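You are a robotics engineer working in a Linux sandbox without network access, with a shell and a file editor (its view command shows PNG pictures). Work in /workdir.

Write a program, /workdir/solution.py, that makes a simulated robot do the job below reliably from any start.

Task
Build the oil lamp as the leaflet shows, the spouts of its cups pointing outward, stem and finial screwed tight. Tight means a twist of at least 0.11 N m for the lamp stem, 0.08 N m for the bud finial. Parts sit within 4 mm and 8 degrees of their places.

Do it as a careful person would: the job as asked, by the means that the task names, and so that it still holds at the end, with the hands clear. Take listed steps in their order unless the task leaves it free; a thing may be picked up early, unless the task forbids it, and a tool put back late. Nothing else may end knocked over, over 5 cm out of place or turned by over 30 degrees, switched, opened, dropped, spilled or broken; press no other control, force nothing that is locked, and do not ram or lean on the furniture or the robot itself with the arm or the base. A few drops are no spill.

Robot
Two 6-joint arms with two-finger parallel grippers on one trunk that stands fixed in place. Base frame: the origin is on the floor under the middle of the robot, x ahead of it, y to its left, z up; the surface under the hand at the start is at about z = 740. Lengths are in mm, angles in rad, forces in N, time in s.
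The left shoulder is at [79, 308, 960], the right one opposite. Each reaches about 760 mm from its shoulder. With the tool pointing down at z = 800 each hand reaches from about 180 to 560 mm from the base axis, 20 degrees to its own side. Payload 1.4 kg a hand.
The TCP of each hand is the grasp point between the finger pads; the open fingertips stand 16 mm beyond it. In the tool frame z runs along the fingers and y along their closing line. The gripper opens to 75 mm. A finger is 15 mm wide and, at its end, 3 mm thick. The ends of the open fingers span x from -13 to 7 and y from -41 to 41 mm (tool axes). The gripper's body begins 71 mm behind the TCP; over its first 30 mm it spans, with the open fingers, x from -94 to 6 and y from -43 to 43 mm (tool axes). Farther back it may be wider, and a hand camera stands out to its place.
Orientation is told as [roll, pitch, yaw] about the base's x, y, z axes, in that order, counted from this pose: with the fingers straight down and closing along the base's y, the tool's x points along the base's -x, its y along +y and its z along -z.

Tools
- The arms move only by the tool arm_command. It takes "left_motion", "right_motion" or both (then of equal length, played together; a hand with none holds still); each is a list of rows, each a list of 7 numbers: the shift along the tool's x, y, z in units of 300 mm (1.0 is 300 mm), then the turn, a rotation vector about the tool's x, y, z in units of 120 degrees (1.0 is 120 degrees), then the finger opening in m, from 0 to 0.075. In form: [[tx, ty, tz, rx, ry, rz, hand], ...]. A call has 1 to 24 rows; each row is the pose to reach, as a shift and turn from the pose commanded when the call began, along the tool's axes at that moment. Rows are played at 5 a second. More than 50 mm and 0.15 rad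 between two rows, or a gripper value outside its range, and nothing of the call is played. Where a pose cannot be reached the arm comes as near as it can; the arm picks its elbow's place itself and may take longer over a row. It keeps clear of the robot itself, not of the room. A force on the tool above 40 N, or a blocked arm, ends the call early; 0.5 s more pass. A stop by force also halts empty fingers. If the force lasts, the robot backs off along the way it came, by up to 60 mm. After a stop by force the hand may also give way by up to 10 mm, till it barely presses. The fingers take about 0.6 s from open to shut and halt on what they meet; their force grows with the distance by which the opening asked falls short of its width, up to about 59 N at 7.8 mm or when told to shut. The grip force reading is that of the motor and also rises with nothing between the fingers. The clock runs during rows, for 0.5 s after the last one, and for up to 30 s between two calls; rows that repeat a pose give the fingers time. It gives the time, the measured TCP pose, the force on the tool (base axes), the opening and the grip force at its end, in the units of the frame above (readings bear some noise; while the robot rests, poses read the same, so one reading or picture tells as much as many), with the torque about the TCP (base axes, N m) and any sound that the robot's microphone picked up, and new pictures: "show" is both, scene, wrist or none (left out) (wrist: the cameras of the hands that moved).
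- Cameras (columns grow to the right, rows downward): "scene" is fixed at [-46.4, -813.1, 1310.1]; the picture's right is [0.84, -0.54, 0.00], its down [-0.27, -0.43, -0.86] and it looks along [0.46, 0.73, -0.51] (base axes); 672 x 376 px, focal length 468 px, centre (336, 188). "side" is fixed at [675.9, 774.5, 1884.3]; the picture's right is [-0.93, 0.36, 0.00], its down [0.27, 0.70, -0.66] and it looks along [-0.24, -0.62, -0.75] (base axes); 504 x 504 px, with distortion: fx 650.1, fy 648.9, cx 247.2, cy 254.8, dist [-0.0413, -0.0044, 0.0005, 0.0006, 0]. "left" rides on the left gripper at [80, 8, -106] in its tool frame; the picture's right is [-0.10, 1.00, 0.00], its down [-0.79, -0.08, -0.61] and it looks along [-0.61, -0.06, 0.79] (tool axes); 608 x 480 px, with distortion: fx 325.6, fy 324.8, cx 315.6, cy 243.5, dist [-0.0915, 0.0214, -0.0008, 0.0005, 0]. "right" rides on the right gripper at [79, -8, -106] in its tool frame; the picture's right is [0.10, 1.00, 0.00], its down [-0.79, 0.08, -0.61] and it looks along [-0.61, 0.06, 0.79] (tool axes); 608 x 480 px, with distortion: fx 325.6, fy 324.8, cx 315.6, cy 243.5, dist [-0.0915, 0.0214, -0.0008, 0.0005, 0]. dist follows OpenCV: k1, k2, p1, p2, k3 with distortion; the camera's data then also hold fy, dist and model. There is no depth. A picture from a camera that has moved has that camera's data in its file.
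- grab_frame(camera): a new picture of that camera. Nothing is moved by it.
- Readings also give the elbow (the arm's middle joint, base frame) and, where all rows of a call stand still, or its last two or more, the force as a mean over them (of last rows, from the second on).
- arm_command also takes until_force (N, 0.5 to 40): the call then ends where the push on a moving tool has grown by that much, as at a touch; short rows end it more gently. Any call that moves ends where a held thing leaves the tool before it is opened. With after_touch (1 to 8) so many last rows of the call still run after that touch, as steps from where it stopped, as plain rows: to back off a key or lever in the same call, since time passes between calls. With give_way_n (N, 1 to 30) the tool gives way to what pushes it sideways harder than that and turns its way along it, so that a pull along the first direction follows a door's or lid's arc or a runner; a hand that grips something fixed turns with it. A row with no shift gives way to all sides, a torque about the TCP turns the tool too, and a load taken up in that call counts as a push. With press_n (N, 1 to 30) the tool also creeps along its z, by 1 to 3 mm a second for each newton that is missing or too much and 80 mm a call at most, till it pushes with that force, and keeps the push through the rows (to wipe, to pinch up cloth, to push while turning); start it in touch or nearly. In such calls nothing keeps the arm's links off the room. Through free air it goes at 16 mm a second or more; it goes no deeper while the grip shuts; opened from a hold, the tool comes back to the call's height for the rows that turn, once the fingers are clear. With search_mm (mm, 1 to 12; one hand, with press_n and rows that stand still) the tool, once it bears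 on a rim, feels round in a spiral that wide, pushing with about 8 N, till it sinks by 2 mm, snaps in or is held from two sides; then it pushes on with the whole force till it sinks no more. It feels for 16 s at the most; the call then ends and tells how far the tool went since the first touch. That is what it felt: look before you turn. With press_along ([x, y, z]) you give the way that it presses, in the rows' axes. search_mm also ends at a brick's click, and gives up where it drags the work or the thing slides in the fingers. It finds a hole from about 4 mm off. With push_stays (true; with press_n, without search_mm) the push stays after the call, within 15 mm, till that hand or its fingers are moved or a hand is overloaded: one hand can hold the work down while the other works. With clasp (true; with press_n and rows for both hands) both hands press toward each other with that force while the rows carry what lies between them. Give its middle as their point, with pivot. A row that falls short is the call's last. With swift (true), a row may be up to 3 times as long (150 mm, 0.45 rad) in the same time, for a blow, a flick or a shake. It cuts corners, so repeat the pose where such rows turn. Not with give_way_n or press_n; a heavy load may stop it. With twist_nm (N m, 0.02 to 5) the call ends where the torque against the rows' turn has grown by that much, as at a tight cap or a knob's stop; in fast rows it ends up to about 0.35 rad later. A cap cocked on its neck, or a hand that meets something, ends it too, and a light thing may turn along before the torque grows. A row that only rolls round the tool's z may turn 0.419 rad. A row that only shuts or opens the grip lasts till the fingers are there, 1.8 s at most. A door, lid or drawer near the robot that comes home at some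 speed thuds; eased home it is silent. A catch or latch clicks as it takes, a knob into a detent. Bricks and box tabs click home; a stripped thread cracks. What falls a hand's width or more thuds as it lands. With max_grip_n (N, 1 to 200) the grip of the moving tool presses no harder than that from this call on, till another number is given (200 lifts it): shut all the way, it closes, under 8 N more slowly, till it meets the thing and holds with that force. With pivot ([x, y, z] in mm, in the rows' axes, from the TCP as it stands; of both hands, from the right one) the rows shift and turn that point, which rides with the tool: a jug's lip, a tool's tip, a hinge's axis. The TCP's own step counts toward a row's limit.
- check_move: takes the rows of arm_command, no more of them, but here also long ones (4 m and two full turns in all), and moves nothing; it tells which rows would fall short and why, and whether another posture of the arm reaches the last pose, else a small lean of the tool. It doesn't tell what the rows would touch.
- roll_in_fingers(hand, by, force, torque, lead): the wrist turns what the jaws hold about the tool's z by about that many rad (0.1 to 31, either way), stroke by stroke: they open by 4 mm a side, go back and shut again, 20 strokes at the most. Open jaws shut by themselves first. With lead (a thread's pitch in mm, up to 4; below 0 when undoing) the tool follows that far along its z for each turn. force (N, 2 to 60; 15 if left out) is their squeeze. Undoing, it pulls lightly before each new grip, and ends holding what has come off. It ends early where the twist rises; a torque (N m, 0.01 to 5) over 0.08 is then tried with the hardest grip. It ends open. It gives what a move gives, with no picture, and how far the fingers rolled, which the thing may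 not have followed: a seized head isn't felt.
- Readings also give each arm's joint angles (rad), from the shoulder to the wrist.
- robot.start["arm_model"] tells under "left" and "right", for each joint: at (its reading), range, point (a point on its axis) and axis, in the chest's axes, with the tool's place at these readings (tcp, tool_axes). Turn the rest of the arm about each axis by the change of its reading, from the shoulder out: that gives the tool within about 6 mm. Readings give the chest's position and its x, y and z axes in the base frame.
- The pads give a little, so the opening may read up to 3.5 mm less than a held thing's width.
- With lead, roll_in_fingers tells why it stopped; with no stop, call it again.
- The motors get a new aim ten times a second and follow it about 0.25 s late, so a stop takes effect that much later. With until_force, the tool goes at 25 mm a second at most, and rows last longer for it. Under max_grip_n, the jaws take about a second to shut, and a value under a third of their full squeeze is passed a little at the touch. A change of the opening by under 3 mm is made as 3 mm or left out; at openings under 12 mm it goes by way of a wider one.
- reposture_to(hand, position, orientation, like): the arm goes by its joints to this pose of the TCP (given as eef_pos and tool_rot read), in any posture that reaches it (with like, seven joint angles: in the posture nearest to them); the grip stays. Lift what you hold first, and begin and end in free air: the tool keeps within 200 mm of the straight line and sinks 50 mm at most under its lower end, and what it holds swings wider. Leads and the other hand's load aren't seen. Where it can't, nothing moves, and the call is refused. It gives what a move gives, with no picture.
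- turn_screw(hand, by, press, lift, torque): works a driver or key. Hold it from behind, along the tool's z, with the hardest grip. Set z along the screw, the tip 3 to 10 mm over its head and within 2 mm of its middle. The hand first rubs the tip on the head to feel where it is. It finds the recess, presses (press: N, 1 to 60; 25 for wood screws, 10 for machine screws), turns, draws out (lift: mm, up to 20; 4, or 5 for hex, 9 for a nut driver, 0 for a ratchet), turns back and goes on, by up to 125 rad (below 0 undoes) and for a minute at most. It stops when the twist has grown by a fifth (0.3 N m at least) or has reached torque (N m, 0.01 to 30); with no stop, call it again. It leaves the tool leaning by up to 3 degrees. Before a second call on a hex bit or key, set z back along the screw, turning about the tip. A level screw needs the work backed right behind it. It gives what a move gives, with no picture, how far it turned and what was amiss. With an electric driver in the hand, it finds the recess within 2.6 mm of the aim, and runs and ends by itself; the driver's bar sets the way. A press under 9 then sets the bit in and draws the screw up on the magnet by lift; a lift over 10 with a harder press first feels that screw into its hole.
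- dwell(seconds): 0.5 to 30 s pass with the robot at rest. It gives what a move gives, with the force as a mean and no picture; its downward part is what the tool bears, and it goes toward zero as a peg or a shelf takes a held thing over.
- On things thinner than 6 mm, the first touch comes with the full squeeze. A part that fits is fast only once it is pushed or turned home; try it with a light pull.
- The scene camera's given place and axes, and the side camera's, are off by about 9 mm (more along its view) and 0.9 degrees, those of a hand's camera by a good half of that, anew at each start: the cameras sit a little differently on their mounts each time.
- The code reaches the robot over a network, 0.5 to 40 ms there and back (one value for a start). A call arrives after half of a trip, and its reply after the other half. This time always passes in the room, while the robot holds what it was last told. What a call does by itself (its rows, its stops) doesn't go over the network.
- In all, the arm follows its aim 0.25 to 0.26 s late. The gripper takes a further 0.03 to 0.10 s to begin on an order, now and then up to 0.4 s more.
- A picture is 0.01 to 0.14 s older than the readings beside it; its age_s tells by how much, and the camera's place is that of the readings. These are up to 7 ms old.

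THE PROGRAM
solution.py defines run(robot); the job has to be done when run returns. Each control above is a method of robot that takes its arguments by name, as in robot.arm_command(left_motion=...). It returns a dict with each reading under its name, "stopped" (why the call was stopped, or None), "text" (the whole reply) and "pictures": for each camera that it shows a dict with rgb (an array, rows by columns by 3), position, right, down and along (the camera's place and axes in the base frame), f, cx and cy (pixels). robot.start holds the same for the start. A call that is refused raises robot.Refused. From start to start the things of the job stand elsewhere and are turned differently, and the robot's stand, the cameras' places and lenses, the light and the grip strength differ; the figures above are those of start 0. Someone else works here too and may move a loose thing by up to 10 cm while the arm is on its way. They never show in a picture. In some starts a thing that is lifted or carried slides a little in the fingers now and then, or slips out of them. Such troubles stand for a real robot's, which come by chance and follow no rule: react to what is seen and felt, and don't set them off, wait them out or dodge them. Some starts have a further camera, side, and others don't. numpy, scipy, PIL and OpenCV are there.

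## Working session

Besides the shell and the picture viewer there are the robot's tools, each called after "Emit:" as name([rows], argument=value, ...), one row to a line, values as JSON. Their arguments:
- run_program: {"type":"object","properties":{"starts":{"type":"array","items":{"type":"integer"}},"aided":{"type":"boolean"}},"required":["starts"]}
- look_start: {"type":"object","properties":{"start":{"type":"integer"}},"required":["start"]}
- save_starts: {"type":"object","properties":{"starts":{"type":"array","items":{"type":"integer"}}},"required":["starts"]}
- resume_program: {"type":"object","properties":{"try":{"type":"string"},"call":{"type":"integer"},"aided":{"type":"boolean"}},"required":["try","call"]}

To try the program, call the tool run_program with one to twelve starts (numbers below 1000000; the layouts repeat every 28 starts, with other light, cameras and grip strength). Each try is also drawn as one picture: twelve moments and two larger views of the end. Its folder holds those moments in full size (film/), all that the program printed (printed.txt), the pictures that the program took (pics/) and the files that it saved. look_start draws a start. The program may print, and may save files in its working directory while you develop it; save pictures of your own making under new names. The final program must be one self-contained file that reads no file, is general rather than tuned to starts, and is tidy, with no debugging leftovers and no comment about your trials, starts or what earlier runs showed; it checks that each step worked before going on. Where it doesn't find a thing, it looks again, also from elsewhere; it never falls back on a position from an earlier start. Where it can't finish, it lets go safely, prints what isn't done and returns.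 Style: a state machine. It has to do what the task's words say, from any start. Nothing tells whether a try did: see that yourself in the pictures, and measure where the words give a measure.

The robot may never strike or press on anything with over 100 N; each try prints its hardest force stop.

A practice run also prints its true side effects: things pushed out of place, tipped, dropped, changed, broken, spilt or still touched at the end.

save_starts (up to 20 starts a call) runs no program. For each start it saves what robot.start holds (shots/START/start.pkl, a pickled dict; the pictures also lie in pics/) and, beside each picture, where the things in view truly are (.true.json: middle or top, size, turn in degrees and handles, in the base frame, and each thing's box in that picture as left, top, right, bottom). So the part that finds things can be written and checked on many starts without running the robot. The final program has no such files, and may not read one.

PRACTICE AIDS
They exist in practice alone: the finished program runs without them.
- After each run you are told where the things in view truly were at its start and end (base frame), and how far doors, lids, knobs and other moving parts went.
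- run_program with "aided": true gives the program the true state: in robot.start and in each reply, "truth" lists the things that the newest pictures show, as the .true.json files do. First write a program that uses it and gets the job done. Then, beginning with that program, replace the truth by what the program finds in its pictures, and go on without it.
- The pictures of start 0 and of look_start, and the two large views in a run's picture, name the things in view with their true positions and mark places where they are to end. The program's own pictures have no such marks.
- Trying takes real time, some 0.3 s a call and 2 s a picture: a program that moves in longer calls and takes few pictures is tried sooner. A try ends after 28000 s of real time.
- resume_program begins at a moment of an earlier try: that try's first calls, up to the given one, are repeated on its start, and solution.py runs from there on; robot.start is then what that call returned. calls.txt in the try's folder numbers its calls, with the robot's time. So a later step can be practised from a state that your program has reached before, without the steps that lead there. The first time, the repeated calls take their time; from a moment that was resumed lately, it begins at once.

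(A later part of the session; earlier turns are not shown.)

```bash
cd /workdir && cat src/30*
```

```text
# ---------------------------------------------------------------------------------------------
# Matching meshes to pictures
# ---------------------------------------------------------------------------------------------

Fit = namedtuple("Fit", "pose score information count")
Materials = namedtuple("Materials", "felt white metal hidden")


class View:
    """A picture with its camera model and the camera's pose."""

    def __init__(self, picture, pose=None):
        self.rgb = picture["rgb"]
        self.size = np.array(self.rgb.shape[1::-1])
        self.focal = np.array([picture["f"], picture.get("fy", picture["f"])])
        self.middle = np.array([picture["cx"], picture["cy"]]) - 0.5
        self.dist = np.array(picture.get("dist", np.zeros(5)), float)
        axes = Rotation.from_matrix(np.c_[picture["right"], picture["down"], picture["along"]])
        self.given = frame(axes.as_matrix(), picture["position"])
        self.pose = self.given if pose is None else pose
        self.blockers = []
        self.last_row = self.size[1]
        colour = self.rgb.astype(np.float32)
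        soft = cv2.GaussianBlur(colour, (0, 0), 0.7)
        self.red, self.yellow = (np.log((soft[..., k] + 10) / (soft[..., k + 1] + 10)) for k in (0, 1))
        self.light = soft[..., 1]
        yellow = np.minimum(self.yellow + 0.5 * np.clip((self.light - 205) / 30, 0, 1), 0.5)
        self.features = np.dstack([cv2.GaussianBlur(16 * np.sqrt(colour + 8), (0, 0), 0.7), 130 * yellow])

    def pixels(self, local):
        """Pixels of points given in the camera's frame."""
        depth = np.maximum(local[..., 2], 1)
        x, y = local[..., 0] / depth, local[..., 1] / depth
        k1, k2, p1, p2, k3 = self.dist
        r = np.minimum(x * x + y * y, 4)
        gain = 1 + r * (k1 + r * (k2 + r * k3))
        return np.stack([x * gain + 2 * p1 * x * y + p2 * (r + 2 * x * x),
                         y * gain + 2 * p2 * x * y + p1 * (r + 2 * y * y)], -1) * self.focal + self.middle

    def project(self, points):
        return self.pixels(apply(inv(self.pose), points))

    def inside(self, pixels, margin=4):
        return (pixels > margin).all(-1) & (pixels < [self.size[0] - 1 - margin, self.last_row - 1 - margin]).all(-1)

    def on_plane(self, pixels, z):
        """Where the rays through these pixels meet a level plane."""
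        matrix = np.r_[np.c_[np.diag(self.focal), self.middle], [Z]]
        flat = cv2.undistortPoints(np.array(pixels, float).reshape(-1, 1, 2), matrix, self.dist)[:, 0]
        rays = np.c_[flat, np.ones(len(flat))] @ self.pose[:3, :3].T
        return self.pose[:3, 3] + rays * (z - self.pose[2, 3]) / np.minimum(rays[:, 2:], -0.02)

    def silhouette(self, shapes):
        """Mask of the pixels that these (shape, pose) cover."""
        mask = np.zeros(self.light.shape, np.uint8)
        for shape, pose in shapes:
            local = apply(inv(self.pose) @ pose, shape.points)
            facing = shape.normals @ apply(inv(pose), self.pose[:3, 3]) > shape.levels
            faces = shape.faces[facing & (local[shape.faces, 2] > 20).all(1)]
            for corners in np.round(4 * self.pixels(local)).clip(-1e5, 1e5).astype(np.int32)[faces]:
                cv2.fillConvexPoly(mask, corners, 1, shift=2)
        return mask > 0

    def materials(self):
        felt = (self.red > 0.27) & (self.yellow < 0.1) & (self.light > 35)
        yellow = self.yellow - (np.median(self.yellow[felt]) + 0.02 if felt.sum() > 5000 else 0)
        hidden = grown(self.silhouette(self.blockers), 4)
        hidden[self.last_row:] = True
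        white = (self.light > 150) & (yellow < 0.13) & (self.red < 0.13)
        brass = ((yellow > 0.33) | (yellow - self.red > 0.15) & (yellow > 0.2)) & (self.light > 40)
        mirrored = (yellow > 0.17) & (self.red > 0.42) | (self.light > 190) & (self.red < 0.1)
        metal = grown(grown(brass | mirrored, 2), -2)
        return Materials(*(mask & ~hidden for mask in (felt, white, metal)), hidden)

    def ground_of(self, mask, z, stride=3):
        """Points on a level plane that the mask's pixels show."""
        pixels = np.argwhere(mask[::stride, ::stride])[:, ::-1] * stride
        return self.on_plane(pixels, z) if len(pixels) else np.zeros((0, 3))

    def sample(self, mask, points):
        """The mask's values where these points show; False outside the picture."""
        pixels = self.project(points)
        columns, rows = np.round(pixels.clip(0, self.size - 1)).astype(int).T
        return mask[rows, columns] & self.inside(pixels)


def grown(mask, pixels):
    disc = cv2.getStructuringElement(cv2.MORPH_ELLIPSE, (2 * abs(pixels) + 1,) * 2)
    return (cv2.dilate if pixels > 0 else cv2.erode)(mask.astype(np.uint8), disc) > 0


def blobs(mask, least):
    """The mask's connected pieces of at least so many pixels, the largest first."""
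    _, labels, stats, _ = cv2.connectedComponentsWithStats(mask.astype(np.uint8))
    return [labels == k + 1 for k in np.argsort(-stats[1:, 4]) if stats[k + 1, 4] >= least]


class Contour:
    """The edges that a view should show of a shape, or of a rigid group of (shape, pose), and those it does show."""

    def __init__(self, view, body, pose, others=(), spacing=3):
        self.view, self.local = view, inv(view.pose) @ pose
        members = [(body, np.eye(4))] if isinstance(body, Shape) else body
        eye = inv(self.local)[:3, 3]
        outlines = [(place, *shape.outline(apply(inv(place), eye), spacing / view.focal[0])) for shape, place in members]
        points = np.concatenate([apply(place, points) for place, points, _, _ in outlines])
        along = np.concatenate([along @ place[:3, :3].T for place, _, along, _ in outlines])
        outward = np.concatenate([outward @ place[:3, :3].T for place, _, _, outward in outlines])
        seen = apply(self.local, points)
        keep = (seen[:, 2] > 20) & view.inside(view.pixels(seen))
        for shape, place in [*members, *((other, inv(pose) @ place) for other, place in [*view.blockers, *others])]:
            back = inv(place)
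            keep[keep] = ~shape.hides(apply(back, eye), apply(back, points[keep]))
        if len(members) == 1: self.src = (members[0][0].src[0][keep], members[0][0].src[1][keep])  #DEV
        self.points, self.seen = points[keep], seen[keep]
        self.pixels = view.pixels(self.seen)
        self.normals = unit(self.motion(along[keep])) @ [[0, -1], [1, 0]]
        side = (self.motion(outward[keep]) * self.normals).sum(1)
        self.normals[side < 0] *= -1
        self.rim = (side != 0) & members[0][0].brass

    def __len__(self):
        return len(self.points)

    def motion(self, directions):
        return (self.view.pixels(self.seen + 0.01 * directions @ self.local[:3, :3].T) - self.pixels) / 0.01

    def jacobian(self):
        """Pixels across the edge for each unit of a small step of the shape."""
        slide = np.stack([(self.motion(axis) * self.normals).sum(1) for axis in (X, Y, Z)], 1)
        return np.c_[slide, np.cross(self.points, slide)]

    def edges(self, reach):
        """Offsets and weights of the picture's edges across the contour; brass ending counts most."""
        offsets = np.arange(-reach - 0.5, reach + 0.75, 0.5)
        grid = self.pixels[:, None] + offsets[:, None] * self.normals[:, None]
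        sideways = (self.normals @ [[0, 1], [-1, 0]])[:, None]
        values = sum(cv2.remap(self.view.features, (grid + k * sideways).astype(np.float32), None,
                               cv2.INTER_LINEAR, borderMode=cv2.BORDER_REPLICATE) for k in (-1.2, 0, 1.2)) / 3
        slope = values[:, 2:] - values[:, :-2]
        fading = np.maximum(-slope[..., 3], 0) * self.rim[:, None]
        strength = np.hypot(norm(slope[..., :3]), fading)
        a, b, c, fading = strength[:, :-2], strength[:, 1:-1], strength[:, 2:], fading[:, 1:-1]
        peak = (b > a) & (b >= c)
        offsets = offsets[2:-2] + 0.25 * peak * (a - c) / np.minimum(a - 2 * b + c, -1e-6)
        plain = np.where(self.rim[:, None], 0.6, 1)
        weights = peak * b * b / (b * b + 100) * (plain + (1 - plain) * fading ** 2 / (fading ** 2 + 64))
        best = np.argsort(-weights, 1)[:, :max(4, int(0.8 * reach))]
        return np.take_along_axis(offsets, best, 1), np.take_along_axis(weights, best, 1)


def nearest_edges(offsets, weights, guess, blur):
    """Expected offset of each contour point, and how far it can be trusted."""
    likely = weights * np.exp(-0.5 * ((offsets - guess[:, None]) / blur) ** 2)
    total = likely.sum(1)
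    trust = total / (total + 0.15) * np.minimum(2 * likely.max(1) + 0.2, 1)
    return (likely * offsets).sum(1) / (total + 1e-9), 0.3 * trust / blur ** 2


def agreement(offsets, weights, guess=0, blur=0.8):
    return (weights * np.exp(-0.5 * ((offsets - np.reshape(guess, (-1, 1))) / blur) ** 2)).max(1)


def search(contour, modes):
    """Best mix of the modes for a contour, by a swarm that narrows step by step."""
    effect = contour.jacobian() @ modes
    reach = float(np.clip(np.ceil(2.5 * norm(effect).max()), 5, 45))
    offsets, weights = (part.astype(np.float32) for part in contour.edges(reach))
    grid = np.arange(-reach, reach + 0.1, 0.25, dtype=np.float32)
    rows = np.arange(len(effect), dtype=np.int32) * len(grid)
    size = modes.shape[1]
    shake = np.linalg.cholesky(np.linalg.inv(effect.T @ effect / len(effect) + 4 * np.eye(size)))
    swarm = RNG.normal(size=(min(3000, 40 * 3 ** size), size))
    for blur, keep, children in ((2.0, 80, 10), (1.4, 50, 10), (1.0, 25, 14), (0.8, 8, 25), (0.7, 1, 0)):
        table = (weights[..., None] * np.exp(-0.5 * ((offsets[..., None] - grid) / blur) ** 2)).max(1)
        table[:, [0, -1]] = 0
        for spread in (0.5, 0.35):
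            moved = swarm.astype(np.float32) @ effect.T.astype(np.float32)
            cells = np.clip((moved + reach) * 4 + 0.5, 0, len(grid) - 1).astype(np.int32) + rows
            merit = table.ravel()[cells].mean(1) - 0.004 * (swarm ** 2).sum(1)
            swarm = swarm[np.argsort(-merit)[:keep]]
            jitter = RNG.normal(size=(len(swarm) * children, size)) @ shake.T * blur * spread
            swarm = np.concatenate([swarm, np.repeat(swarm, children, 0) + jitter])
    return swarm[0]


def fit(view, body, guess, modes, others=(), searches=1):
    """Pose of a body near a guess, where modes (see freedom) tell how far off the guess may be."""
    mix = np.zeros(modes.shape[1])
    for attempt in range(searches):
        contour = Contour(view, body, guess @ nudge(modes @ mix), others, 4)
        if len(contour) >= 10:
            mix += search(contour, modes / 2 ** attempt) / 2 ** attempt
    for blur in (1.2, 0.9, 0.7):
        contour = Contour(view, body, guess @ nudge(modes @ mix), others)
        if len(contour) < 10:
            return Fit(guess, 0.0, np.zeros((6, 6)), 0)
        offsets, weights = contour.edges(4)
        jacobian = contour.jacobian()
        effect, change = jacobian @ modes, np.zeros(len(mix))
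        for _ in range(6):
            wanted, trust = nearest_edges(offsets, weights, effect @ change, blur)
            change = np.linalg.solve((effect.T * trust) @ effect + np.eye(len(mix)), effect.T @ (trust * wanted) - mix)
        mix += change
    score = agreement(offsets, weights, effect @ change).mean()
    return Fit(guess @ nudge(modes @ mix), score, (jacobian.T * trust) @ jacobian, len(contour))



def overlay(view, points, spacing, poses, evidence, blob):
    """Slides the outline of points, in each pose, to where it covers the most evidence round a blob.

    Gives the poses, moved level, and the evidence that each covers.
    """
    middles = apply(poses, points.mean(0))
    cell = 1.25 * spacing * view.focal[0] / apply(inv(view.pose), middles[0])[2]
    pixels, centres = view.project(apply(poses, points)), view.project(middles)
    reach = int(abs(pixels - centres[:, None]).max() / cell) + 1
    field = np.pad(cv2.resize(evidence, None, fx=1 / cell, fy=1 / cell, interpolation=cv2.INTER_AREA), reach + 2)
    left, top, width, height = (np.array(cv2.boundingRect(blob.astype(np.uint8))) / cell).astype(int)
    field = field[top:top + height + 2 * reach + 5, left:left + width + 2 * reach + 5]
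    moved, merits = [], []
    for pose, middle, cells in zip(poses, middles, np.round((pixels - centres[:, None]) / cell).astype(int) + reach):
        outline = np.zeros((2 * reach + 1,) * 2, np.float32)
        outline[cells[:, 1], cells[:, 0]] = 1
        _, merit, _, place = cv2.minMaxLoc(cv2.matchTemplate(field, outline, cv2.TM_CCORR))
        moved.append(shift(view.on_plane((np.add(place, [left, top]) - 1.5) * cell, middle[2])[0] - middle) @ pose)
        merits.append(merit * cell ** 2)
    return np.array(moved), np.array(merits)
```

```bash
cd /workdir && cat src/50*; cat dev/ex.py | head -60; cat tools/nv.py
```

```text
# ---------------------------------------------------------------------------------------------
# What stands where, and how a hand keeps clear of it
# ---------------------------------------------------------------------------------------------

BOARD_HALF = np.array([160.0, 370.0])
LEAFLET_WIDTH, LEAFLET_LEAN = 430.0, 24 * DEG
RACK = Shape([block(-13, 13, 101, 0, 36)], brass=False), shift(0, 250, 0)
BOARD_EDGE = np.concatenate([np.linspace(a, b, 150) for a, b in zip(*(
    np.roll(rectangle(-BOARD_HALF[0] - 2, BOARD_HALF[0] + 2, BOARD_HALF[1] + 2, 0), k, 0) for k in (0, 1)))])
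RACK_SEATS = [shift(-1, 166 + 42 * k, 36) @ turn(2 * DEG * Y) for k in range(5)]


class Part:
    """A part with its pose: in the base frame while it is loose, in the lamp's once it has a seat."""

    def __init__(self, kind, pose, merit=0.0):
        self.kind, self.pose, self.merit = kind, pose, merit
        self.seat, self.tight = None, False

    @property
    def middle(self):
        return apply(self.pose, self.kind.shape.centre)


class Bench:
    """The board with its rack, the leaflet, the lamp and the loose parts."""

    def __init__(self):
        self.board = self.lamp = self.leaflet = self.site = None
        self.fitted, self.loose = [], []

    def turned(self, angle):
        """The bench as it would be with the lamp turned."""
        other = copy.copy(self)
        other.lamp = Part(BASES, self.lamp.pose @ spin(angle))
        return other

    def on_board(self, points, margin=0):
        return (abs(apply(inv(self.board), points)[..., :2]) < BOARD_HALF - margin).all(-1)

    def floor(self, points):
        return BOARD if self.board is None else np.where(self.on_board(points, -2), BOARD, TABLE)

    def grounding(self, part):
        """The shift that lays a loose part on its floor: by this much the arm's calibration errs at that place."""
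        points = apply(part.pose, part.kind.shape.points)
        sunk = (self.floor(points) - points[:, 2]).max()
        return shift(0, 0, sunk if -4 < sunk < 10 else 0)

    def may_roll_off(self, part):
        lying = part.kind.thread > 0 and lean_of(part.pose) > 60 * DEG
        return lying and self.on_board(part.middle, -8) and not self.on_board(part.middle, 15)

    def pose_of(self, part):
        return self.lamp.pose @ part.pose if part in self.fitted else part.pose

    def fitted_of(self, kind):
        return {part.seat: part for part in self.fitted if part.kind is kind}

    def free_seats(self, kind):
        return [seat for seat in range(kind.count) if seat not in self.fitted_of(kind)]

    def bearer(self, kind, seat):
        """The arm that bears a cup's seat."""
        return self.fitted_of(ARMS).get(seat) if kind is CUPS else None

    def seat_pose(self, kind, seat):
        arm = self.bearer(kind, seat)
        return self.lamp.pose @ (arm.pose @ ON_PEG if arm else kind.seats[seat])

    def lamp_body(self, *without):
        return [(BASE, np.eye(4))] + [(part.kind.shape, part.pose) for part in self.fitted if part not in without]

    def lamp_shapes(self, *without):
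        shown = self.lamp and self.lamp not in without
        return [(shape, self.lamp.pose @ pose) for shape, pose in self.lamp_body(*without)] if shown else []

    def furniture(self):
        rack = [] if self.board is None else [(RACK[0], self.board @ RACK[1])]
        return rack + [self.leaflet] * bool(self.leaflet)

    def shapes(self, *without):
        return self.furniture() + self.lamp_shapes(*without) + [
            (part.kind.shape, part.pose) for part in self.loose if part not in without]

    def reserved(self):
        """Shapes that fill the lamp's way to its site, and the room that it will take there."""
        way = np.linspace(self.site, self.lamp.pose[:3, 3], int(norm(self.site - self.lamp.pose[:3, 3]) / 35) + 1, endpoint=False)
        return [(CROWN, shift(self.site))] + [(BASE, shift(spot)) for spot in way]

    def obstacles(self, *without, later=False):
        shapes = self.shapes(*without) + (self.reserved() if later else [])
        edge = np.zeros((1, 3)) if self.board is None else apply(self.board, BOARD_EDGE)
        return Obstacles(np.concatenate([edge, *(apply(pose, shape.skin) for shape, pose in shapes)]), self.floor)


class Obstacles:
    def __init__(self, points, floor):
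        self.tree, self.floor = cKDTree(points), floor

    def clearance(self, poses, balls, enough=25):
        """Least gap between balls that ride with each pose and anything else."""
        centres = apply(poses.reshape(-1, 4, 4), balls[:, :3])
        gaps = centres[..., 2] - self.floor(centres)
        for group in (balls[:, 3] < 12, balls[:, 3] >= 12):
            if group.any():
                near = self.tree.query(centres[:, group], distance_upper_bound=balls[group, 3].max() + enough)[0]
                gaps[:, group] = np.minimum(gaps[:, group], near)
        return np.minimum((gaps - balls[:, 3]).min(1), enough).reshape(poses.shape[:-2])


def hand_balls(hand):
    """Balls that fill a hand and the part that it holds."""
    balls = gripper_balls(hand.reading("opening") if hand.part else max(hand.asked, hand.reading("opening")))
    if hand.part:
        load = hand.part.kind.balls
        balls = np.r_[balls, np.c_[apply(hand.held, load[:, :3]), load[:, 3]]]
    return balls


def effort(hand, tools, openings, obstacles, lift=30):
    """Cost of working at these tool poses, which are reached from behind and left upward."""
    shape = tools.shape[:-2]
    tools, openings = tools.reshape(-1, 4, 4), np.broadcast_to(np.minimum(openings, OPEN), shape).ravel()
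    slant = abs(tools[:, 2, 1])
    costs = np.where(hand.calibrated & (slant < 0.45) & (tools[:, 2, 2] < -0.5), (slant / 0.2) ** 2, np.inf)
    for poses, weight in ((tools, 1), (tools @ shift(0, 0, -40), 0.3), (shift(0, 0, lift) @ tools, 0.3)):
        left = np.isfinite(costs)
        if left.any():
            costs[left] += weight * hand.strain(poses[left])
    for opening in np.unique(openings):
        balls = gripper_balls(opening)
        tips, fingers, body = balls[:, 2] >= -10, (balls[:, 2] < -10) & (balls[:, 2] > -70), balls[:, 2] <= -70
        for poses, group, least, wanted in ((tools, tips, -3, 3), (tools, fingers, -2, 10), (tools, body, 3, 22),
                                            (tools @ shift(0, 0, -36), slice(None), -1, 10),
                                            (shift(0, 0, 34) @ tools, slice(None), -1, 10)):
            left = np.isfinite(costs) & (openings == opening)
            if left.any():
                gaps = obstacles.clearance(poses[left], balls[group], wanted)
                costs[left] += np.where(gaps > least, 2 * (1 - gaps / wanted) ** 2, np.inf)
    return costs.reshape(shape)


def blindness(eyes, target, obstacles):
    """Cost of camera places whose view of a low point is blocked."""
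    points = target + np.linspace(0.1, 0.9, 25)[:, None] * (eyes[..., None, :] - target)
    gaps = obstacles.tree.query(points, distance_upper_bound=14)[0]
    gaps = np.where(points[..., 2] > target[2] + 30, gaps, 14).min(-1).clip(max=14)
    return np.where(gaps > 4, 4 * (1 - gaps / 14) ** 2, np.inf)


def waypoints(hand, pose, scattered):
    """Tool poses near a pose: raised and drawn in, and so many scattered at random."""
    inward = unit((hand.shoulder - pose[:3, 3]) * [1, 1, 0])
    plain = [up * Z + back * inward for up in (0, 25, 55, 100, 150, 210) for back in (0, 50, 110, 180, -60)][1:]
    steps = (RNG.normal(size=(scattered, 6)) + [0, 0, 0.7, 0, 0, 0]) * np.geomspace(15, 130, scattered)[:, None]
    return np.r_[shift(np.array(plain)) @ pose, shift(steps[:, :3]) @ pose @ turn(0.003 * steps[:, 3:])]


def route(hand, goal, obstacles):
    """Joint angles that lead to a tool pose round the obstacles, and the pace that suits their clearance."""
    balls = hand_balls(hand)
    ends = np.array([hand.tool, goal])
    at_ends = obstacles.clearance(ends, balls)

    def clear(tools):
        away = norm(apply(tools, balls[::12, :3])[:, None] - apply(ends, balls[::12, :3])).max(-1)
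        wanted = np.minimum(margin, (at_ends - 2 + margin / 88 * away).min(1))
        return (np.isfinite(hand.strain(tools)) | (away.min(1) < 25)) & (obstacles.clearance(tools, balls) >= wanted)

    for margin, scattered, pace in ((22, 0, 40), (12, 40, 22), (5, 80, 10)):
        vias = np.concatenate([waypoints(hand, end, scattered) for end in ends])
        nodes = hand.joints_for(np.r_[ends, vias[np.isfinite(hand.strain(vias)) & clear(vias)]])[0]
        lengths = norm((nodes[:, None] - nodes) * [400, 400, 300, 150, 100, 30]) + 30
        free = functools.cache(lambda a, b: clear(hand.tool_at(np.linspace(nodes[a], nodes[b], int(lengths[a, b] / 12) + 1))).all())
        for _ in range(500):
            onward, path = dijkstra(lengths, indices=1, return_predecessors=True)[1], [0]
            while onward[path[-1]] >= 0:
                path.append(onward[path[-1]])
            blocked = next((leg for leg in zip(path, path[1:]) if not free(*leg)), None)
            if not blocked:
                break
            lengths[blocked] = lengths[blocked[::-1]] = np.inf
        if path[-1] == 1 and not blocked:
            if margin < 22: note("route", None, [], margin, len(path), _)  #DEV
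            return nodes[np.repeat(path, 2)[2:-1]], pace
    __import__("pickle").dump((hand.name, hand.errors, ends, balls, obstacles.tree.data), open("noway.pkl", "wb"))  #DEV
    raise OutOfReach("no free way for the arm")
"helpers for aided experiments"
from dv import *
def P(p,yaw=0,tilt=0,az=None):
    az=yaw if az is None else az
    return shift(p)@turn(-tilt*DEG*toward(np.array((az+90)*DEG)))@spin(yaw*DEG)@DOWN
def tr(o,name): return [t for t in o.get('truth') or [] if name in t['name']]
def aim_at(h,target,dist,yaw,tilt,az=None):
    R=P([0,0,0],yaw,tilt,az); c=R@h.mount()
    return shift(np.array(target)-c[:3,3]-dist*unit(c[:3,2]-0.25*c[:3,1]))@R
def goto(h,M,hold=2):
    q,r=h.joints_for(M)
    if r<0.0: raise Interrupted(f'unreachable {M[:3,3]}')
    h.sync(); h.follow(q[None],hold=hold)
def finger_fit(h,v):
    b=v.blockers; v.blockers=[]
    f=fit(v,b[0][0],v.tool,freedom([4,4,6],.6*DEG,h.mount()),searches=2); v.blockers=b
    return (h,inv(v.pose)@f.pose,whitening(f.information,freedom(.3,.2*DEG))),f.score
def base_pose(p): return shift(p[0],p[1],BOARD)@spin(p[2])
def fmt(M): s=step_of(M); return f'{s[:3]} {s[3:]/DEG}'
def quick_cal(h,place,n=10):
    S=[];F=[];places=[np.array(place,float)]; c=np.array([*place[:2],800]); az=heading(c-h.shoulder)/DEG; rng=np.random.default_rng(0); k=0
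    while len(S)<n and k<300:
        k+=1; M=aim_at(h,c,rng.uniform(230,300),az+rng.uniform(-100,100),rng.uniform(-8,25),az+rng.uniform(-60,60))
        if h.joints_for(M)[1]<0.05 or M[2,3]<895: continue
        goto(h,M); v=h.look()
        if len(F)<3:
            f,sc=finger_fit(h,v); F.append(f); print('finger',sc,fmt(inv(h.given_mount)@inv(f[1])))
            places=calibrate([h],S,F,places); h.locate(v)
        g=base_pose(places[0]); w=1 if len(S)>2 else 3
        f=fit(v,BASE,g,freedom(4*w,1*DEG*w,shift(0,0,50)),searches=2); print('base',f.score,f.count,fmt(inv(g)@f.pose))
        if f.score>0.4:
            S.append((h,0,v.joints,inv(v.pose)@f.pose,whitening(f.information,freedom(.5,.15*DEG,inv(f.pose)@v.tool))))
            t=time.time(); places=calibrate([h],S,F,places)
    print('errors',h.errors[:6]/DEG,h.errors[6:9],h.errors[9:]/DEG,places,time.time()-t)
    return places[0]
def setup(robot,cal,start=27):
    now=robot.start; robot.start=pickle.load(open(f'/workdir/shots/{start}/start.pkl','rb'))
    h=Hand(robot,'left'); h.other=Hand(robot,'right'); robot.start=now; h.reply=h.other.reply=now
    h.errors,p,_,_=pickle.load(open(cal,'rb')); h.aim=h.joints
    h.asked=h.reading('opening') if h.reading('gripper_force')<8 else 0
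    return h,p
LOG=[]
def keep(v,tag,**kw):
    LOG.append(dict(tag=tag,pic=dict(rgb=v.rgb,f=v.focal[0],fy=v.focal[1],cx=v.middle[0]+.5,cy=v.middle[1]+.5,dist=v.dist,right=v.given[:3,0],down=v.given[:3,1],along=v.given[:3,2],position=v.given[:3,3]),pose=v.pose,tool=v.tool,opening=v.opening,**kw))
    pickle.dump(LOG,open('views.pkl','wb'))
def views(f):
    V=[]
    for d in pickle.load(open(f,'rb')):
        v=View(d['pic'],d['pose']); v.tool=d['tool']; v.opening=d['opening']; v.last_row=345; v.blockers=[(finger_shape(v.opening),v.tool)]; v.d=d; V.append(v)
    return V
def settle(h,M,n=4,tol=0.7):
    for i in range(n):
        e=step_of(inv(M)@h.tool); print('   settle',e[:3],e[3:]/DEG)
        if norm(e[:3])<tol and norm(e[3:])<0.012: break
        if i==n-1: break
        d=h.joints_for(M)[0]-h.joints; off=h.aim-h.joints
        lead=np.where(abs(d)>0.003,np.where(off*np.sign(d)>0.8*h.DRAG,off,np.sign(d)*h.DRAG*0.9),off-d)
        h.play((h.joints+d+lead)[None],1)
def show(o,h,tag=''): print(tag,{k:v for k,v in o.items() if k not in('text','pictures','truth') and not k.startswith(('left','right','chest'))},'tool',h.tool[:3,3],'F',o['left_contact_force'],o['left_moment'],'open',o['left_opening'],o['left_gripper_force'])
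class Rig:
"nv.py run cols scale crop|auto|all idx... : draw noted views"
import sys,glob; sys.path.insert(0,'/workdir/dev')
from ex import *
import lamp
V=notes(sys.argv[1]); cols=int(sys.argv[2]); sc=float(sys.argv[3]); crop=sys.argv[4] if sys.argv[4] in('auto','all') else list(map(int,sys.argv[4].split(',')))
idx=[k for a in sys.argv[5:] for k in (range(*map(int,a.split(':'))) if ':' in a else [int(a)])] or range(len(V))
ims=[]
for i in idx:
    if i>=len(V): continue
    v=V[i](); ims.append(label(draw(v,[(getattr(lamp,n),M) for n,M in v.d['items'] if n],sc,crop,3),f"{i} {v.d['tag']}"))
tile(ims,cols)
```

```bash
cd /workdir && grep -v "moving\|rack#\|  miss\|sight#" runs/047_start163/out.txt | cut -c1-170 | head -70
```

```text
0s STATE survey
1s fingers right 0.76 [-0.71 0.08 -8.06][-0.23 0.11 0.41]
1s lamp?#0 0.73 330
1s fingers right 0.74 [-0.65 -0.06 -8.03][-0.28 0.09 0.41]
2s base#1 right 0.72 347 [ 2.91 -7.41 -20.04][-3.5  3.93 0.47]
2s fingers right 0.70 [-0.63 0.14 -8. ][-0.19 0.09 0.42]
3s base#2 right 0.60 385 [ 1.75 -0.93 3.88][ 0.23 0.53 -0.29]
4s base#3 right 0.73 388 [1.25 1.63 0.85][ 0.5 -0.44 0.19]
5s base#4 right 0.68 384 [-17.13 -17.77 -19.93][-2.26 3.16 -0.24]
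5s base#5 right 0.70 373 [39.34 43.6 40.56][ 3.92 -3.41 0.96]
6s base#6 right 0.67 354 [-36.25 -29.94  4.38][0.02 0.46 1.13]
7s base#7 right 0.67 364 [ 2.05 0.35 -5.34][0.27 0.43 0.01]
8s errors right [-0.0, -0.38, -1.06, -3.51, 1.51, 3.8] [-0.76 0.1 -7.92][-0.2  0.13 0.4 ] [-0.   -0.06  0.13 -0.01] [ 0.   -0.01 -1.57] [480.16  48.98  -1.63]
8s fingers left 0.70 [-0.31 -1.63 -4.1 ][ 0.06 -0.44 0.32]
9s base#8 left 0.60 452 [ 4.38 -2.01 2.81][ 0.88 -2.97 0.34]
10s fingers left 0.72 [-0.38 -1.73 -3.94][ 0.06 -0.41 0.31]
11s base#9 left 0.61 368 [ 1.13 -2.81 -0.7 ][ 0.21 -0.25 0.11]
12s fingers left 0.67 [-0.94 -1.68 -4.24][ 0.02 -0.18 0.32]
13s base#10 left 0.63 464 [0.03 0.08 0.02][ 0.35 -0.06 0.3 ]
14s base#11 left 0.64 459 [-1.59 -1.76 0.46][ 0.36 0.09 -0.28]
15s base#12 left 0.65 471 [ 0.01 -0.72 2.66][-0.28 0.01 -0.16]
16s base#13 left 0.59 462 [0.04 1.71 0.86][-0.27 0.45 0.11]
17s base#14 left 0.65 383 [-0.27 0.24 0.85][-0.33 -0.02 0.18]
18s errors left [-0.19, 0.41, 0.7, 0.74, -2.0, 1.63] [-0.58 -1.53 -3.81][ 0.08 -0.35 0.28] [-0.02  0.03  0.09 -0.02] [ 0.79  0.54 -0.04] [474.91  49.42  -0.3 ]
18s board [473.27 73.92 749. ][ 0.  0.  -6.41] [647.49 103.06 740. ][ 0.09 24.  -0.4 ]
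19s board [493.17 64.66 749. ][ 0.  0.  -0.48] [647.31 100.72 740. ][-0.11 24.  0.51]
19s part#15 cup 0.70 [336.16  -2.09 765.04] 0.68 103.18 1728.95
20s part#16 dish 0.64 [461.1  -90.84 763.71] 0.65 -179.61 4003.24
20s part#17 cup 0.62 [ 336.57 -101.13  766.09] 1.11 57.83 1715.06
21s retilt#18 cup 0.10 0.17 [357.97  71.01 761.75] 57.30 5.95
21s part#19 cup 0.17 [357.97  71.01 761.75] 57.30 33.12 251.26
21s explored#20 left 171.54 1800.30 19 [5, 1, 1, 3, 0, 1]
21s board [493.17 64.64 749. ][ 0.  0.  -0.48] [647.43 100.78 740. ][-0.11 24.  0.51]
22s part#26 finial 0.58 [375.44  78.94 760.05] 89.24 -80.59 658.26
22s explored#27 left 219.02 2960.26 74 [5, 1, 1, 3, 0, 0]
22s board [474.11 71.16 749. ][ 0.  0.  -6.16] [646.86 95.38 740. ][-0.18 24.  0.83]
23s retilt#28 cup 0.52 0.54 [ 325.21 -347.37  751.35] 61.05 -96.05
23s part#29 cup 0.52 [ 324.68 -347.09  752.19] 61.13 -145.91 1002.59
23s explored#30 right 458.05 2048.46 49 [5, 1, 1, 2, 0, 0]
24s board [472.99 71.47 749. ][ 0.  0.  -6.41] [641.29 147.06 740. ][ 2.6  23.91 -12.23]
26s part#31 stem 0.35 [ 573.66 -220.84  793.11] 33.50 38.46 947.26
26s explored#32 right 689.09 1641.38 34 [5, 1, 1, 2, 0, 0]
survey: stopped in row 7 (right hand): the arm was blocked; the commanded pose is now the measured one
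26s STATE recover
26s STATE survey
27s lamp?#33 0.64 389
27s errors left [-0.19, 0.41, 0.7, 0.74, -2.0, 1.63] [-0.58 -1.53 -3.81][ 0.08 -0.35 0.28] [-0.02  0.03  0.09 -0.02] [ 0.79  0.54 -0.04] [474.91  49.42  -0.3 ]
27s errors right [0.55, -0.37, -1.18, -3.52, 1.39, 3.53] [-0.8  0.11 -7.94][-0.2  0.15 0.4 ] [-0.01 -0.04  0.17 -0.01] [-0.79 -0.54 -1.22] [474.91  49.42  -0.3 ]
27s board [474.11 71.15 749. ][ 0.  0.  -6.16] [644.17 98.47 740. ][ 0.03 24.  -0.16]
28s board [484.53 67.66 749. ][ 0.  0.  -3.66] [642.5 102.01 740. ][ 0.14 24.  -0.65]
28s explored#34 left 169.35 1735.40 17 [5, 1, 1, 2, 0, 0]
28s board [474.07 70.83 749. ][ 0.  0.  -6.16] [643.52 97.65 740. ][ 0.03 24.  -0.16]
29s part#35 cup 0.67 [ 459.49 -255.96  762.04] 0.08 -83.24 1689.81
30s retilt#36 cup 0.48 0.41 [ 648.21 -211.42  748.08] 4.59 -121.60
30s part#37 cup 0.48 [ 646.42 -211.24  750.47] 0.69 -154.20 1277.62
30s explored#38 right 167.68 1294.76 1 [5, 1, 1, 0, 0, 0]
30s board [478.08 69.52 749. ][ 0.  0.  -5.16] [640.59 101.53 740. ][ 0.03 24.  -0.16]
30s explored#39 right 176.03 3963.86 139 [5, 1, 1, 0, 0, 0]
31s board [474.1  70.62 749. ][ 0.  0.  -6.16] [644.25 96.65 740. ][ 0.03 24.  -0.16]
31s part#45 arm 0.15 [453.76 374.41 767.61] 9.60 87.33 991.38
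32s part#46 arm 0.44 [511.42 295.89 764.3 ] 8.59 0.48 439.97
32s part#47 finial 0.28 [552.87 326.87 759.02] 89.43 -25.38 408.04
32s part#48 finial 0.15 [485.84 370.47 769.63] 1.57 179.04 194.64
32s part#49 finial 0.23 [543.19 377.88 760.22] 89.92 -176.68 370.95
32s explored#50 left 586.77 1950.18 77 [4, 1, 1, 0, 0, 0]
33s board [478.95 69.09 749. ][ 0.  0.  -4.91] [640.48 97.36 740. ][-0.02 24.  0.09]
35s part#56 collar 0.62 [391.21 270.18 755.76] 0.46 -66.31 1624.53
38s part#57 stem 0.58 [418.66 200.56 759.28] 92.71 64.13 1398.12
40s part#58 arm 0.45 [449.87 343.8  781.15] 120.55 121.83 1414.29
42s part#59 arm 0.46 [443.96 321.78 786.35] 100.71 -22.62 406.40
```

```bash
cd /workdir && cat src/40*
```

```text
# ---------------------------------------------------------------------------------------------
# One arm: kinematics, calibration and moves
# ---------------------------------------------------------------------------------------------

OPEN = 75.0
CAMERA_SEAT = np.array([79.45, 7.75, -105.45])
STIFFNESS = np.repeat([60e3, 10e3], 3)
ERROR_SPREAD = np.r_[np.array([0.6, 0.8, 0.8, 3, 2, 3]) * DEG, 5, 5, 7, [0.5 * DEG] * 3,
                     np.array([0.05, 0.1, 0.3, 0.3]) * DEG, 2, 2, 2]
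FINE = np.array([np.inf, np.inf, np.inf, 0.0013, 0.0015, 0.008])


class Kinematics:
    """Forward and closed-form inverse kinematics of the six moving joints."""

    def __init__(self, model, chest):
        moving = np.flatnonzero(np.diff(model["range"])[:, 0] > 0)
        self.at, self.range = np.array(model["at"])[moving], np.array(model["range"])[moving]
        self.points, self.axes = np.array(model["point"])[moving] + chest, unit(np.array(model["axis"])[moving])
        self.home = frame(Rotation.from_matrix(np.transpose(model["tool_axes"])).as_matrix(), model["tcp"] + chest)
        along = np.linalg.lstsq(np.c_[self.axes[4], -self.axes[5]], self.points[5] - self.points[4], rcond=None)[0]
        wrist = self.points[4] + along[0] * self.axes[4]
        self.wrist = apply(inv(self.home), wrist)
        self.offset = norm((self.points[1] - self.points[0])[:2])
        self.links = norm(np.diff(np.r_[self.points[1:4], [wrist]], axis=0))
        at_home = self.angles(self.home)[0]
        self.sense = np.sign(np.diag(wrap(self.angles(self.forward(self.at + 0.02 * np.eye(6)))[0] - at_home)))
        self.zero = self.at - self.sense * at_home

    def chain(self, joints):
        """How each link has moved from home."""
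        moves = [np.eye(4)]
        for point, axis, angle in zip(self.points, self.axes, np.moveaxis(joints - self.at, -1, 0)):
            moves.append(moves[-1] @ turn(np.multiply.outer(angle, axis), point))
        return moves[1:]

    def forward(self, joints):
        return self.chain(joints)[-1] @ self.home

    def jacobian(self, joints):
        """Small step of the tool, in its own frame, for each joint's turn."""
        return step_of(inv(self.forward(joints)) @ self.forward(joints + 1e-5 * np.eye(6))).T / 1e-5

    def weight(self, joints):
        """Rough torque of gravity on each joint, in N m."""
        moves = self.chain(joints)
        middles = [self.points[0], self.points[1:3].mean(0), self.points[2:4].mean(0), self.points[4], self.points[5],
                   apply(self.home, [-40, 0, -95])]
        masses = [0, 1.5, 1.0, 0.45, 0.4, 0.7]
        return np.stack([sum(np.cross(apply(moves[k], middles[k]) - apply(moves[j], self.points[j]),
                                      -9.81e-3 * masses[k] * Z) * (moves[j][..., :3, :3] @ self.axes[j])
                             for k in range(j, 6)).sum(-1) for j in range(6)], -1)

    def angles(self, tool):
        upper, fore, short = self.links
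        wrist = apply(tool, self.wrist) - [*self.points[0, :2], self.points[1, 2]]
        azimuth = heading(wrist)
        out, side = toward(azimuth), toward(azimuth + np.pi / 2)
        pitch = np.arctan2(tool[..., 2, 2], (tool[..., :3, 2] * out).sum(-1))
        far = norm(wrist[..., :2]) - self.offset - short * np.cos(pitch)
        high = wrist[..., 2] - short * np.sin(pitch)
        span = np.hypot(far, high)
        elbow = np.arccos(np.clip((span ** 2 - upper ** 2 - fore ** 2) / (2 * upper * fore), -1, 1))
        shoulder = np.arctan2(high, far) + np.arctan2(fore * np.sin(elbow), upper + fore * np.cos(elbow))
        top = np.multiply.outer(np.cos(pitch), Z) - np.sin(pitch)[..., None] * out
        roll = np.arctan2((top * tool[..., :3, 1]).sum(-1), -(top * tool[..., :3, 0]).sum(-1))
        swing = np.arcsin(np.clip((tool[..., :3, 2] * side).sum(-1), -1, 1))
        return np.stack([azimuth, shoulder, elbow, wrap(shoulder - elbow - pitch), swing, roll], -1), upper + fore - span

    def inverse(self, tool):
        """Joints for a tool pose, and how far they stay from their limits (below 0: out of reach)."""
        angles, slack = self.angles(tool)
        joints = self.zero + self.sense * angles
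        room = np.minimum(joints - self.range[:, 0], self.range[:, 1] - joints).min(-1)
        return joints, np.minimum(room, slack / 100)


class Interrupted(Exception):
    """A step did not go as planned."""


class OutOfReach(Interrupted):
    """An arm could not get to a pose."""


class Resisted(Interrupted):
    """A turn has met the twist at which it was to stop."""


class Hand:
    """An arm with its gripper and camera. Poses are true ones, as far as the calibration knows."""

    def __init__(self, robot, name):
        self.robot, self.name = robot, name
        self.kinematics = Kinematics(robot.start["arm_model"][name], np.array(robot.start["chest position"]))
        self.shoulder = self.kinematics.points[0] * [1, 1, 0]
        self.take(robot.start)
        tool, camera = self.kinematics.forward(self.joints), View(robot.start["pictures"][name]).given
        self.given_mount = frame((inv(tool) @ camera)[:3, :3], CAMERA_SEAT * [1, np.sign(self.shoulder[1]), 1])
        self.camera_bias = camera @ inv(tool @ self.given_mount)
        self.middle = self.kinematics.inverse(shift(self.shoulder + [330, 0, 930]) @ DOWN)[0]
        self.errors, self.trim = np.zeros(len(ERROR_SPREAD)), np.zeros(3)
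        self.lags = np.array([[-7, -21, -13, -10, -8, -9], [6, 14, 7, 8, 8, 9]]) / 1000
        self.taps = np.full((2, 6), 0.019)
        self.aim = self.joints
        self.synced = self.calibrated = False
        self.asked = OPEN
        self.part = self.held = self.width = self.match = None

    # Calibration. The errors are the joints' zeros (6), the camera's seat (6), the sag of joints 2 to 5 (4),
    # and how far the TCP is from its reading in the middle of the working range (3).

    def deviation(self, joints, errors=None):
        errors = self.errors if errors is None else errors
        return errors[:6] + np.r_[0, errors[12:16], 0] * self.kinematics.weight(joints)

    def mount(self, errors=None):
        return self.given_mount @ nudge((self.errors if errors is None else errors)[6:12])

    def trim_for(self, errors):
        read, bent = self.kinematics.forward(self.middle + np.outer([0, 1], errors[:6]))[:, :3, 3]
        return read - bent + errors[16:]

    def tool_at(self, joints, errors=None):
        trim = self.trim if errors is None else self.trim_for(errors)
        return shift(trim) @ self.kinematics.forward(joints + self.deviation(joints, errors))

    def joints_for(self, tool):
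        joints, room = self.kinematics.inverse(shift(-self.trim) @ tool)
        joints = joints - self.deviation(joints)
        limits = self.kinematics.range
        return joints, np.minimum(room, np.minimum(joints - limits[:, 0], limits[:, 1] - joints).min(-1))

    def strain(self, tools):
        """Cost of tool poses near the joints' limits or the robot's stand; infinite beyond them."""
        room = self.joints_for(tools)[1]
        balls = apply(tools, [[0, 0, 0], [-20, 0, -45], [-44, 0, -90], [-44, 0, -166], [-44, 0, -230], [87, 0, -116]])
        over = np.stack([balls[..., 0], abs(balls[..., 1]), balls[..., 2]], -1) - [174, 435, 880]
        stand = norm(np.maximum(over, 0)) + np.minimum(over.max(-1), 0)
        shoulder = np.hypot(norm((balls - self.shoulder)[..., :2]), np.maximum(balls[..., 2] - 993, 0)) - 70
        other_arm = norm((balls - self.shoulder * [1, -1, 1])[..., :2]) - 110
        gap = (np.min([stand, shoulder, other_arm], 0) - [7, 35, 50, 24, 5, -8]).min(-1)
        cost = np.maximum(1 - room / 0.25, 0) ** 2 + 2 * np.maximum(1 - gap / 35, 0) ** 2
        return np.where((room > 0.03) & (gap > 0), cost, np.inf)

    # Readings

    def reading(self, what):
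        return self.reply[f"{self.name}_{what}"]

    def take(self, reply):
        self.reply = reply
        axes = Rotation.from_euler("xyz", self.reading("tool_rot")).as_matrix()
        self.joints = self.kinematics.inverse(frame(axes, self.reading("eef_pos")) @ DOWN)[0]

    @property
    def tool(self):
        return self.tool_at(self.joints)

    def look(self):
        """A picture. As it is older than its readings, it counts only once the arm has come to rest."""
        for _ in range(6):
            time.sleep(0.15)
            before, view = self.tool, View(self.robot.grab_frame(camera=self.name)["pictures"][self.name])
            self.joints = self.kinematics.inverse(inv(self.camera_bias) @ view.given @ inv(self.given_mount))[0]
            if norm(step_of(inv(before) @ self.tool) * np.repeat([1, 200], 3)) < 1:
                break
            note("    moving", None, [], step_of(inv(before) @ self.tool))  #DEV
        view.hand, view.joints, view.opening, view.last_row = self, self.joints, self.reading("opening"), 345
        self.locate(view)
        return view

    def locate(self, view):
        view.tool = self.tool_at(view.joints)
        view.pose = view.tool @ self.mount()
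        view.blockers = [(finger_shape(view.opening), view.tool)]

    # Moves

    def command(self, steps, **options):
        """Plays small steps (n x 6) from the commanded pose."""
        rows = np.c_[steps / np.repeat([300, 120 * DEG], 3), np.full(len(steps), self.asked / 1000)]
        self.take(self.robot.arm_command(**{self.name + "_motion": rows.tolist()}, **options))
        short = [key for key in self.reply if "out of reach" in key]
        if self.reply["stopped"] or short:
            self.aim, self.synced = self.joints, False
            if not self.reply["stopped"]:
                return OutOfReach(short[0])
            resisted = "twist_nm" in options and any(word in self.reply["stopped"] for word in ("twist", "torque"))
            return (Resisted if resisted else Interrupted)(self.reply["stopped"])

    def sync(self):
        """Makes the commanded pose known again, which needs free air. Till then the measured pose stands for it."""
        if not self.synced:
            self.aim, pose = self.joints, self.kinematics.forward(self.joints)
            with contextlib.suppress(self.robot.Refused):
                self.take(self.robot.reposture_to(
                    hand=self.name, position=pose[:3, 3].tolist(),
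                    orientation=Rotation.from_matrix((pose @ DOWN)[:3, :3]).as_euler("xyz").tolist(),
                    like=list(self.reading("joint angles"))))
                self.synced = True

    def play(self, aims, hold=1, **options):
        """Leads the motors through these joint angles."""
        aims = np.r_[aims, np.tile(aims[-1], (hold, 1))]
        for first in range(0, len(aims), 24):
            part = aims[first:first + 24]
            steps = step_of(inv(self.kinematics.forward(self.aim)) @ self.kinematics.forward(part))
            trouble = self.command(steps, **options)
            if trouble:
                raise trouble
            self.aim = part[-1]

    def bearing(self, joints):
        """The aim at which the motors would hold these joint angles under the held part, were there no friction."""
        if not self.part:
            return joints
        middle = apply(self.held, self.part.kind.shape.centre)
        heights = apply(self.kinematics.forward(joints + 1e-5 * np.eye(7, 6)), middle)[:, 2]
        return joints + self.part.kind.weight * (heights[:6] - heights[6]) / 1e-5 / STIFFNESS

    def follow(self, path, pace=40.0, hold=1, **options):
        """Runs along joint angles, with the aim ahead of each joint by what its friction takes."""
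        path = np.r_[[self.joints], path]
        lead, aims = self.aim - self.bearing(self.joints), [self.aim]
        for before, after in zip(path, path[1:]):
            lead = np.clip(lead + 4 * (after - before), *self.lags)
            goal = np.clip(self.bearing(after) + lead, *(self.kinematics.range + [0.01, -0.01]).T)
            between = np.linspace(aims[-1], goal, 9)
            poses = self.kinematics.forward(between)
            steps = step_of(inv(poses[:-1]) @ poses[1:])
            count = 8 * max(norm(steps[:, :3]).max() / pace, norm(steps[:, 3:]).max() / 0.14)
            aims += list(np.linspace(aims[-1], goal, int(count) + 2)[1:])
        self.play(np.array(aims[1:]), hold, **options)
        with open("moves.pkl", "ab") as f: __import__("pickle").dump((self.name, path, np.array(aims), self.joints, hold, self.part and self.part.kind.name), f)  #DEV
        return lead

    def line(self, tool, pace=15.0, hold=1, touching=False):
        """Moves the tool straight to a pose; in free air it learns how far the joints lag."""
        start, before = self.tool, self.joints
        step = step_of(inv(start) @ tool)
        count = int(max(norm(step[:3]) / pace, norm(step[3:]) / 0.12)) + 1
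        joints, room = self.joints_for(start @ nudge(np.linspace(0, 1, count + 1)[1:, None] * step))
        if room.min() < -0.005:
            raise OutOfReach("out of reach")
        lead = self.follow(joints, 45.0, hold)
        if not touching:
            learnt = (self.lags == lead) & (abs(self.joints - before) > 0.008)
            self.lags += 0.4 * learnt * np.clip(self.aim - self.bearing(self.joints) - lead, -0.008, 0.008)

    def creep(self, step):
        """Turns the sticky wrist joints by a small step, with short taps whose strength it learns."""
        goal = self.joints + step
        for _ in range(9):
            before = self.joints
            off = (goal - before).clip(-0.05, 0.05) * (abs(goal - before) > FINE)
            if not off.any():
                break
            aim = np.r_[self.aim[:3], (self.bearing(before) + self.lags.mean(0))[3:]] + off
            way = (off > 0).astype(int), range(6)
            self.play(np.array([aim + np.sign(off) * (self.taps[way] + abs(off).clip(max=0.008)), aim]), 0)
            share = np.divide(self.joints - before, off, out=np.ones(6), where=off != 0)
            self.lags += 0.004 * np.sign(off) * (share < 0.3) * (self.taps[way] > 0.027)
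            self.taps[way] = np.clip(self.taps[way] + 0.0015 * (share < 0.3) - 0.002 * (share > 1.7), 0.006, 0.035)
            note("    tap", None, [], off[3:] * 1000, (self.joints - before)[3:] * 1000, self.taps[way][3:] * 1000)  #DEV

    def relax(self):
        """Stops pushing: aims each joint at the middle of the play that its friction gives it."""
        self.play((self.bearing(self.joints) + self.lags.mean(0))[None], 0)

    def grip(self, opening, **options):
        self.asked = float(np.clip(opening, 0, OPEN))
        self.command(np.zeros((2, 6)), **options)
        return self.reading("opening")


def calibrate(hands, sightings, fingers, places):
    """Fits the hands' errors and the base's places (x, y, turn) to what the cameras saw.

    A sighting is (hand, place's index, joints, base in the camera's frame, whitening matrix);
    fingers holds (hand, tool in the camera's frame, whitening matrix).
    """
    count = len(hands) * len(ERROR_SPREAD)
    seen = [[np.array(column) for column in zip(*(s[1:] for s in sightings if s[0] is hand))] for hand in hands]

    def misfit(values):
        errors, spots = values[:count].reshape(len(hands), -1) * ERROR_SPREAD, values[count:].reshape(-1, 3)
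        bases = standing(spots)
        parts = [values[:count], (spots - np.reshape(places, (-1, 3))).ravel() * 0.01]
        for hand, error, data in zip(hands, errors, seen):
            parts += [white @ step_of(inv(local) @ inv(hand.mount(error))) for who, local, white in fingers if who is hand]
            if data:
                index, joints, local, white = data
                off = step_of(inv(local) @ inv(hand.tool_at(joints, error) @ hand.mount(error)) @ bases[index])
                off = (white @ off[..., None])[..., 0]
                parts.append((off / (1 + (norm(off)[:, None] / 5) ** 2) ** 0.25).ravel())
        return np.concatenate(parts)

    start = np.r_[np.ravel([hand.errors / ERROR_SPREAD for hand in hands]), np.ravel(places)]
    values = least_squares(misfit, start, x_scale="jac", max_nfev=8).x
    for hand, errors in zip(hands, values[:count].reshape(len(hands), -1) * ERROR_SPREAD):
        hand.errors, hand.trim = errors, hand.trim_for(errors)
    return list(values[count:].reshape(-1, 3))


def whitening(information, slack):
    """Matrix that scales a fit's error to unit size, allowing for slack (modes) besides the picture's noise."""
    covariance = np.linalg.inv(information + 1e-6 * np.eye(6)) * 4 + slack @ slack.T
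    return np.linalg.cholesky(np.linalg.inv(covariance)).T
```

```bash
cd /workdir && python tools/nv.py 047_start163 4 0.6 all 0:8 20 30 32 38 && cp tmp/a.png tmp/b.png
```

```text
(no output)
```

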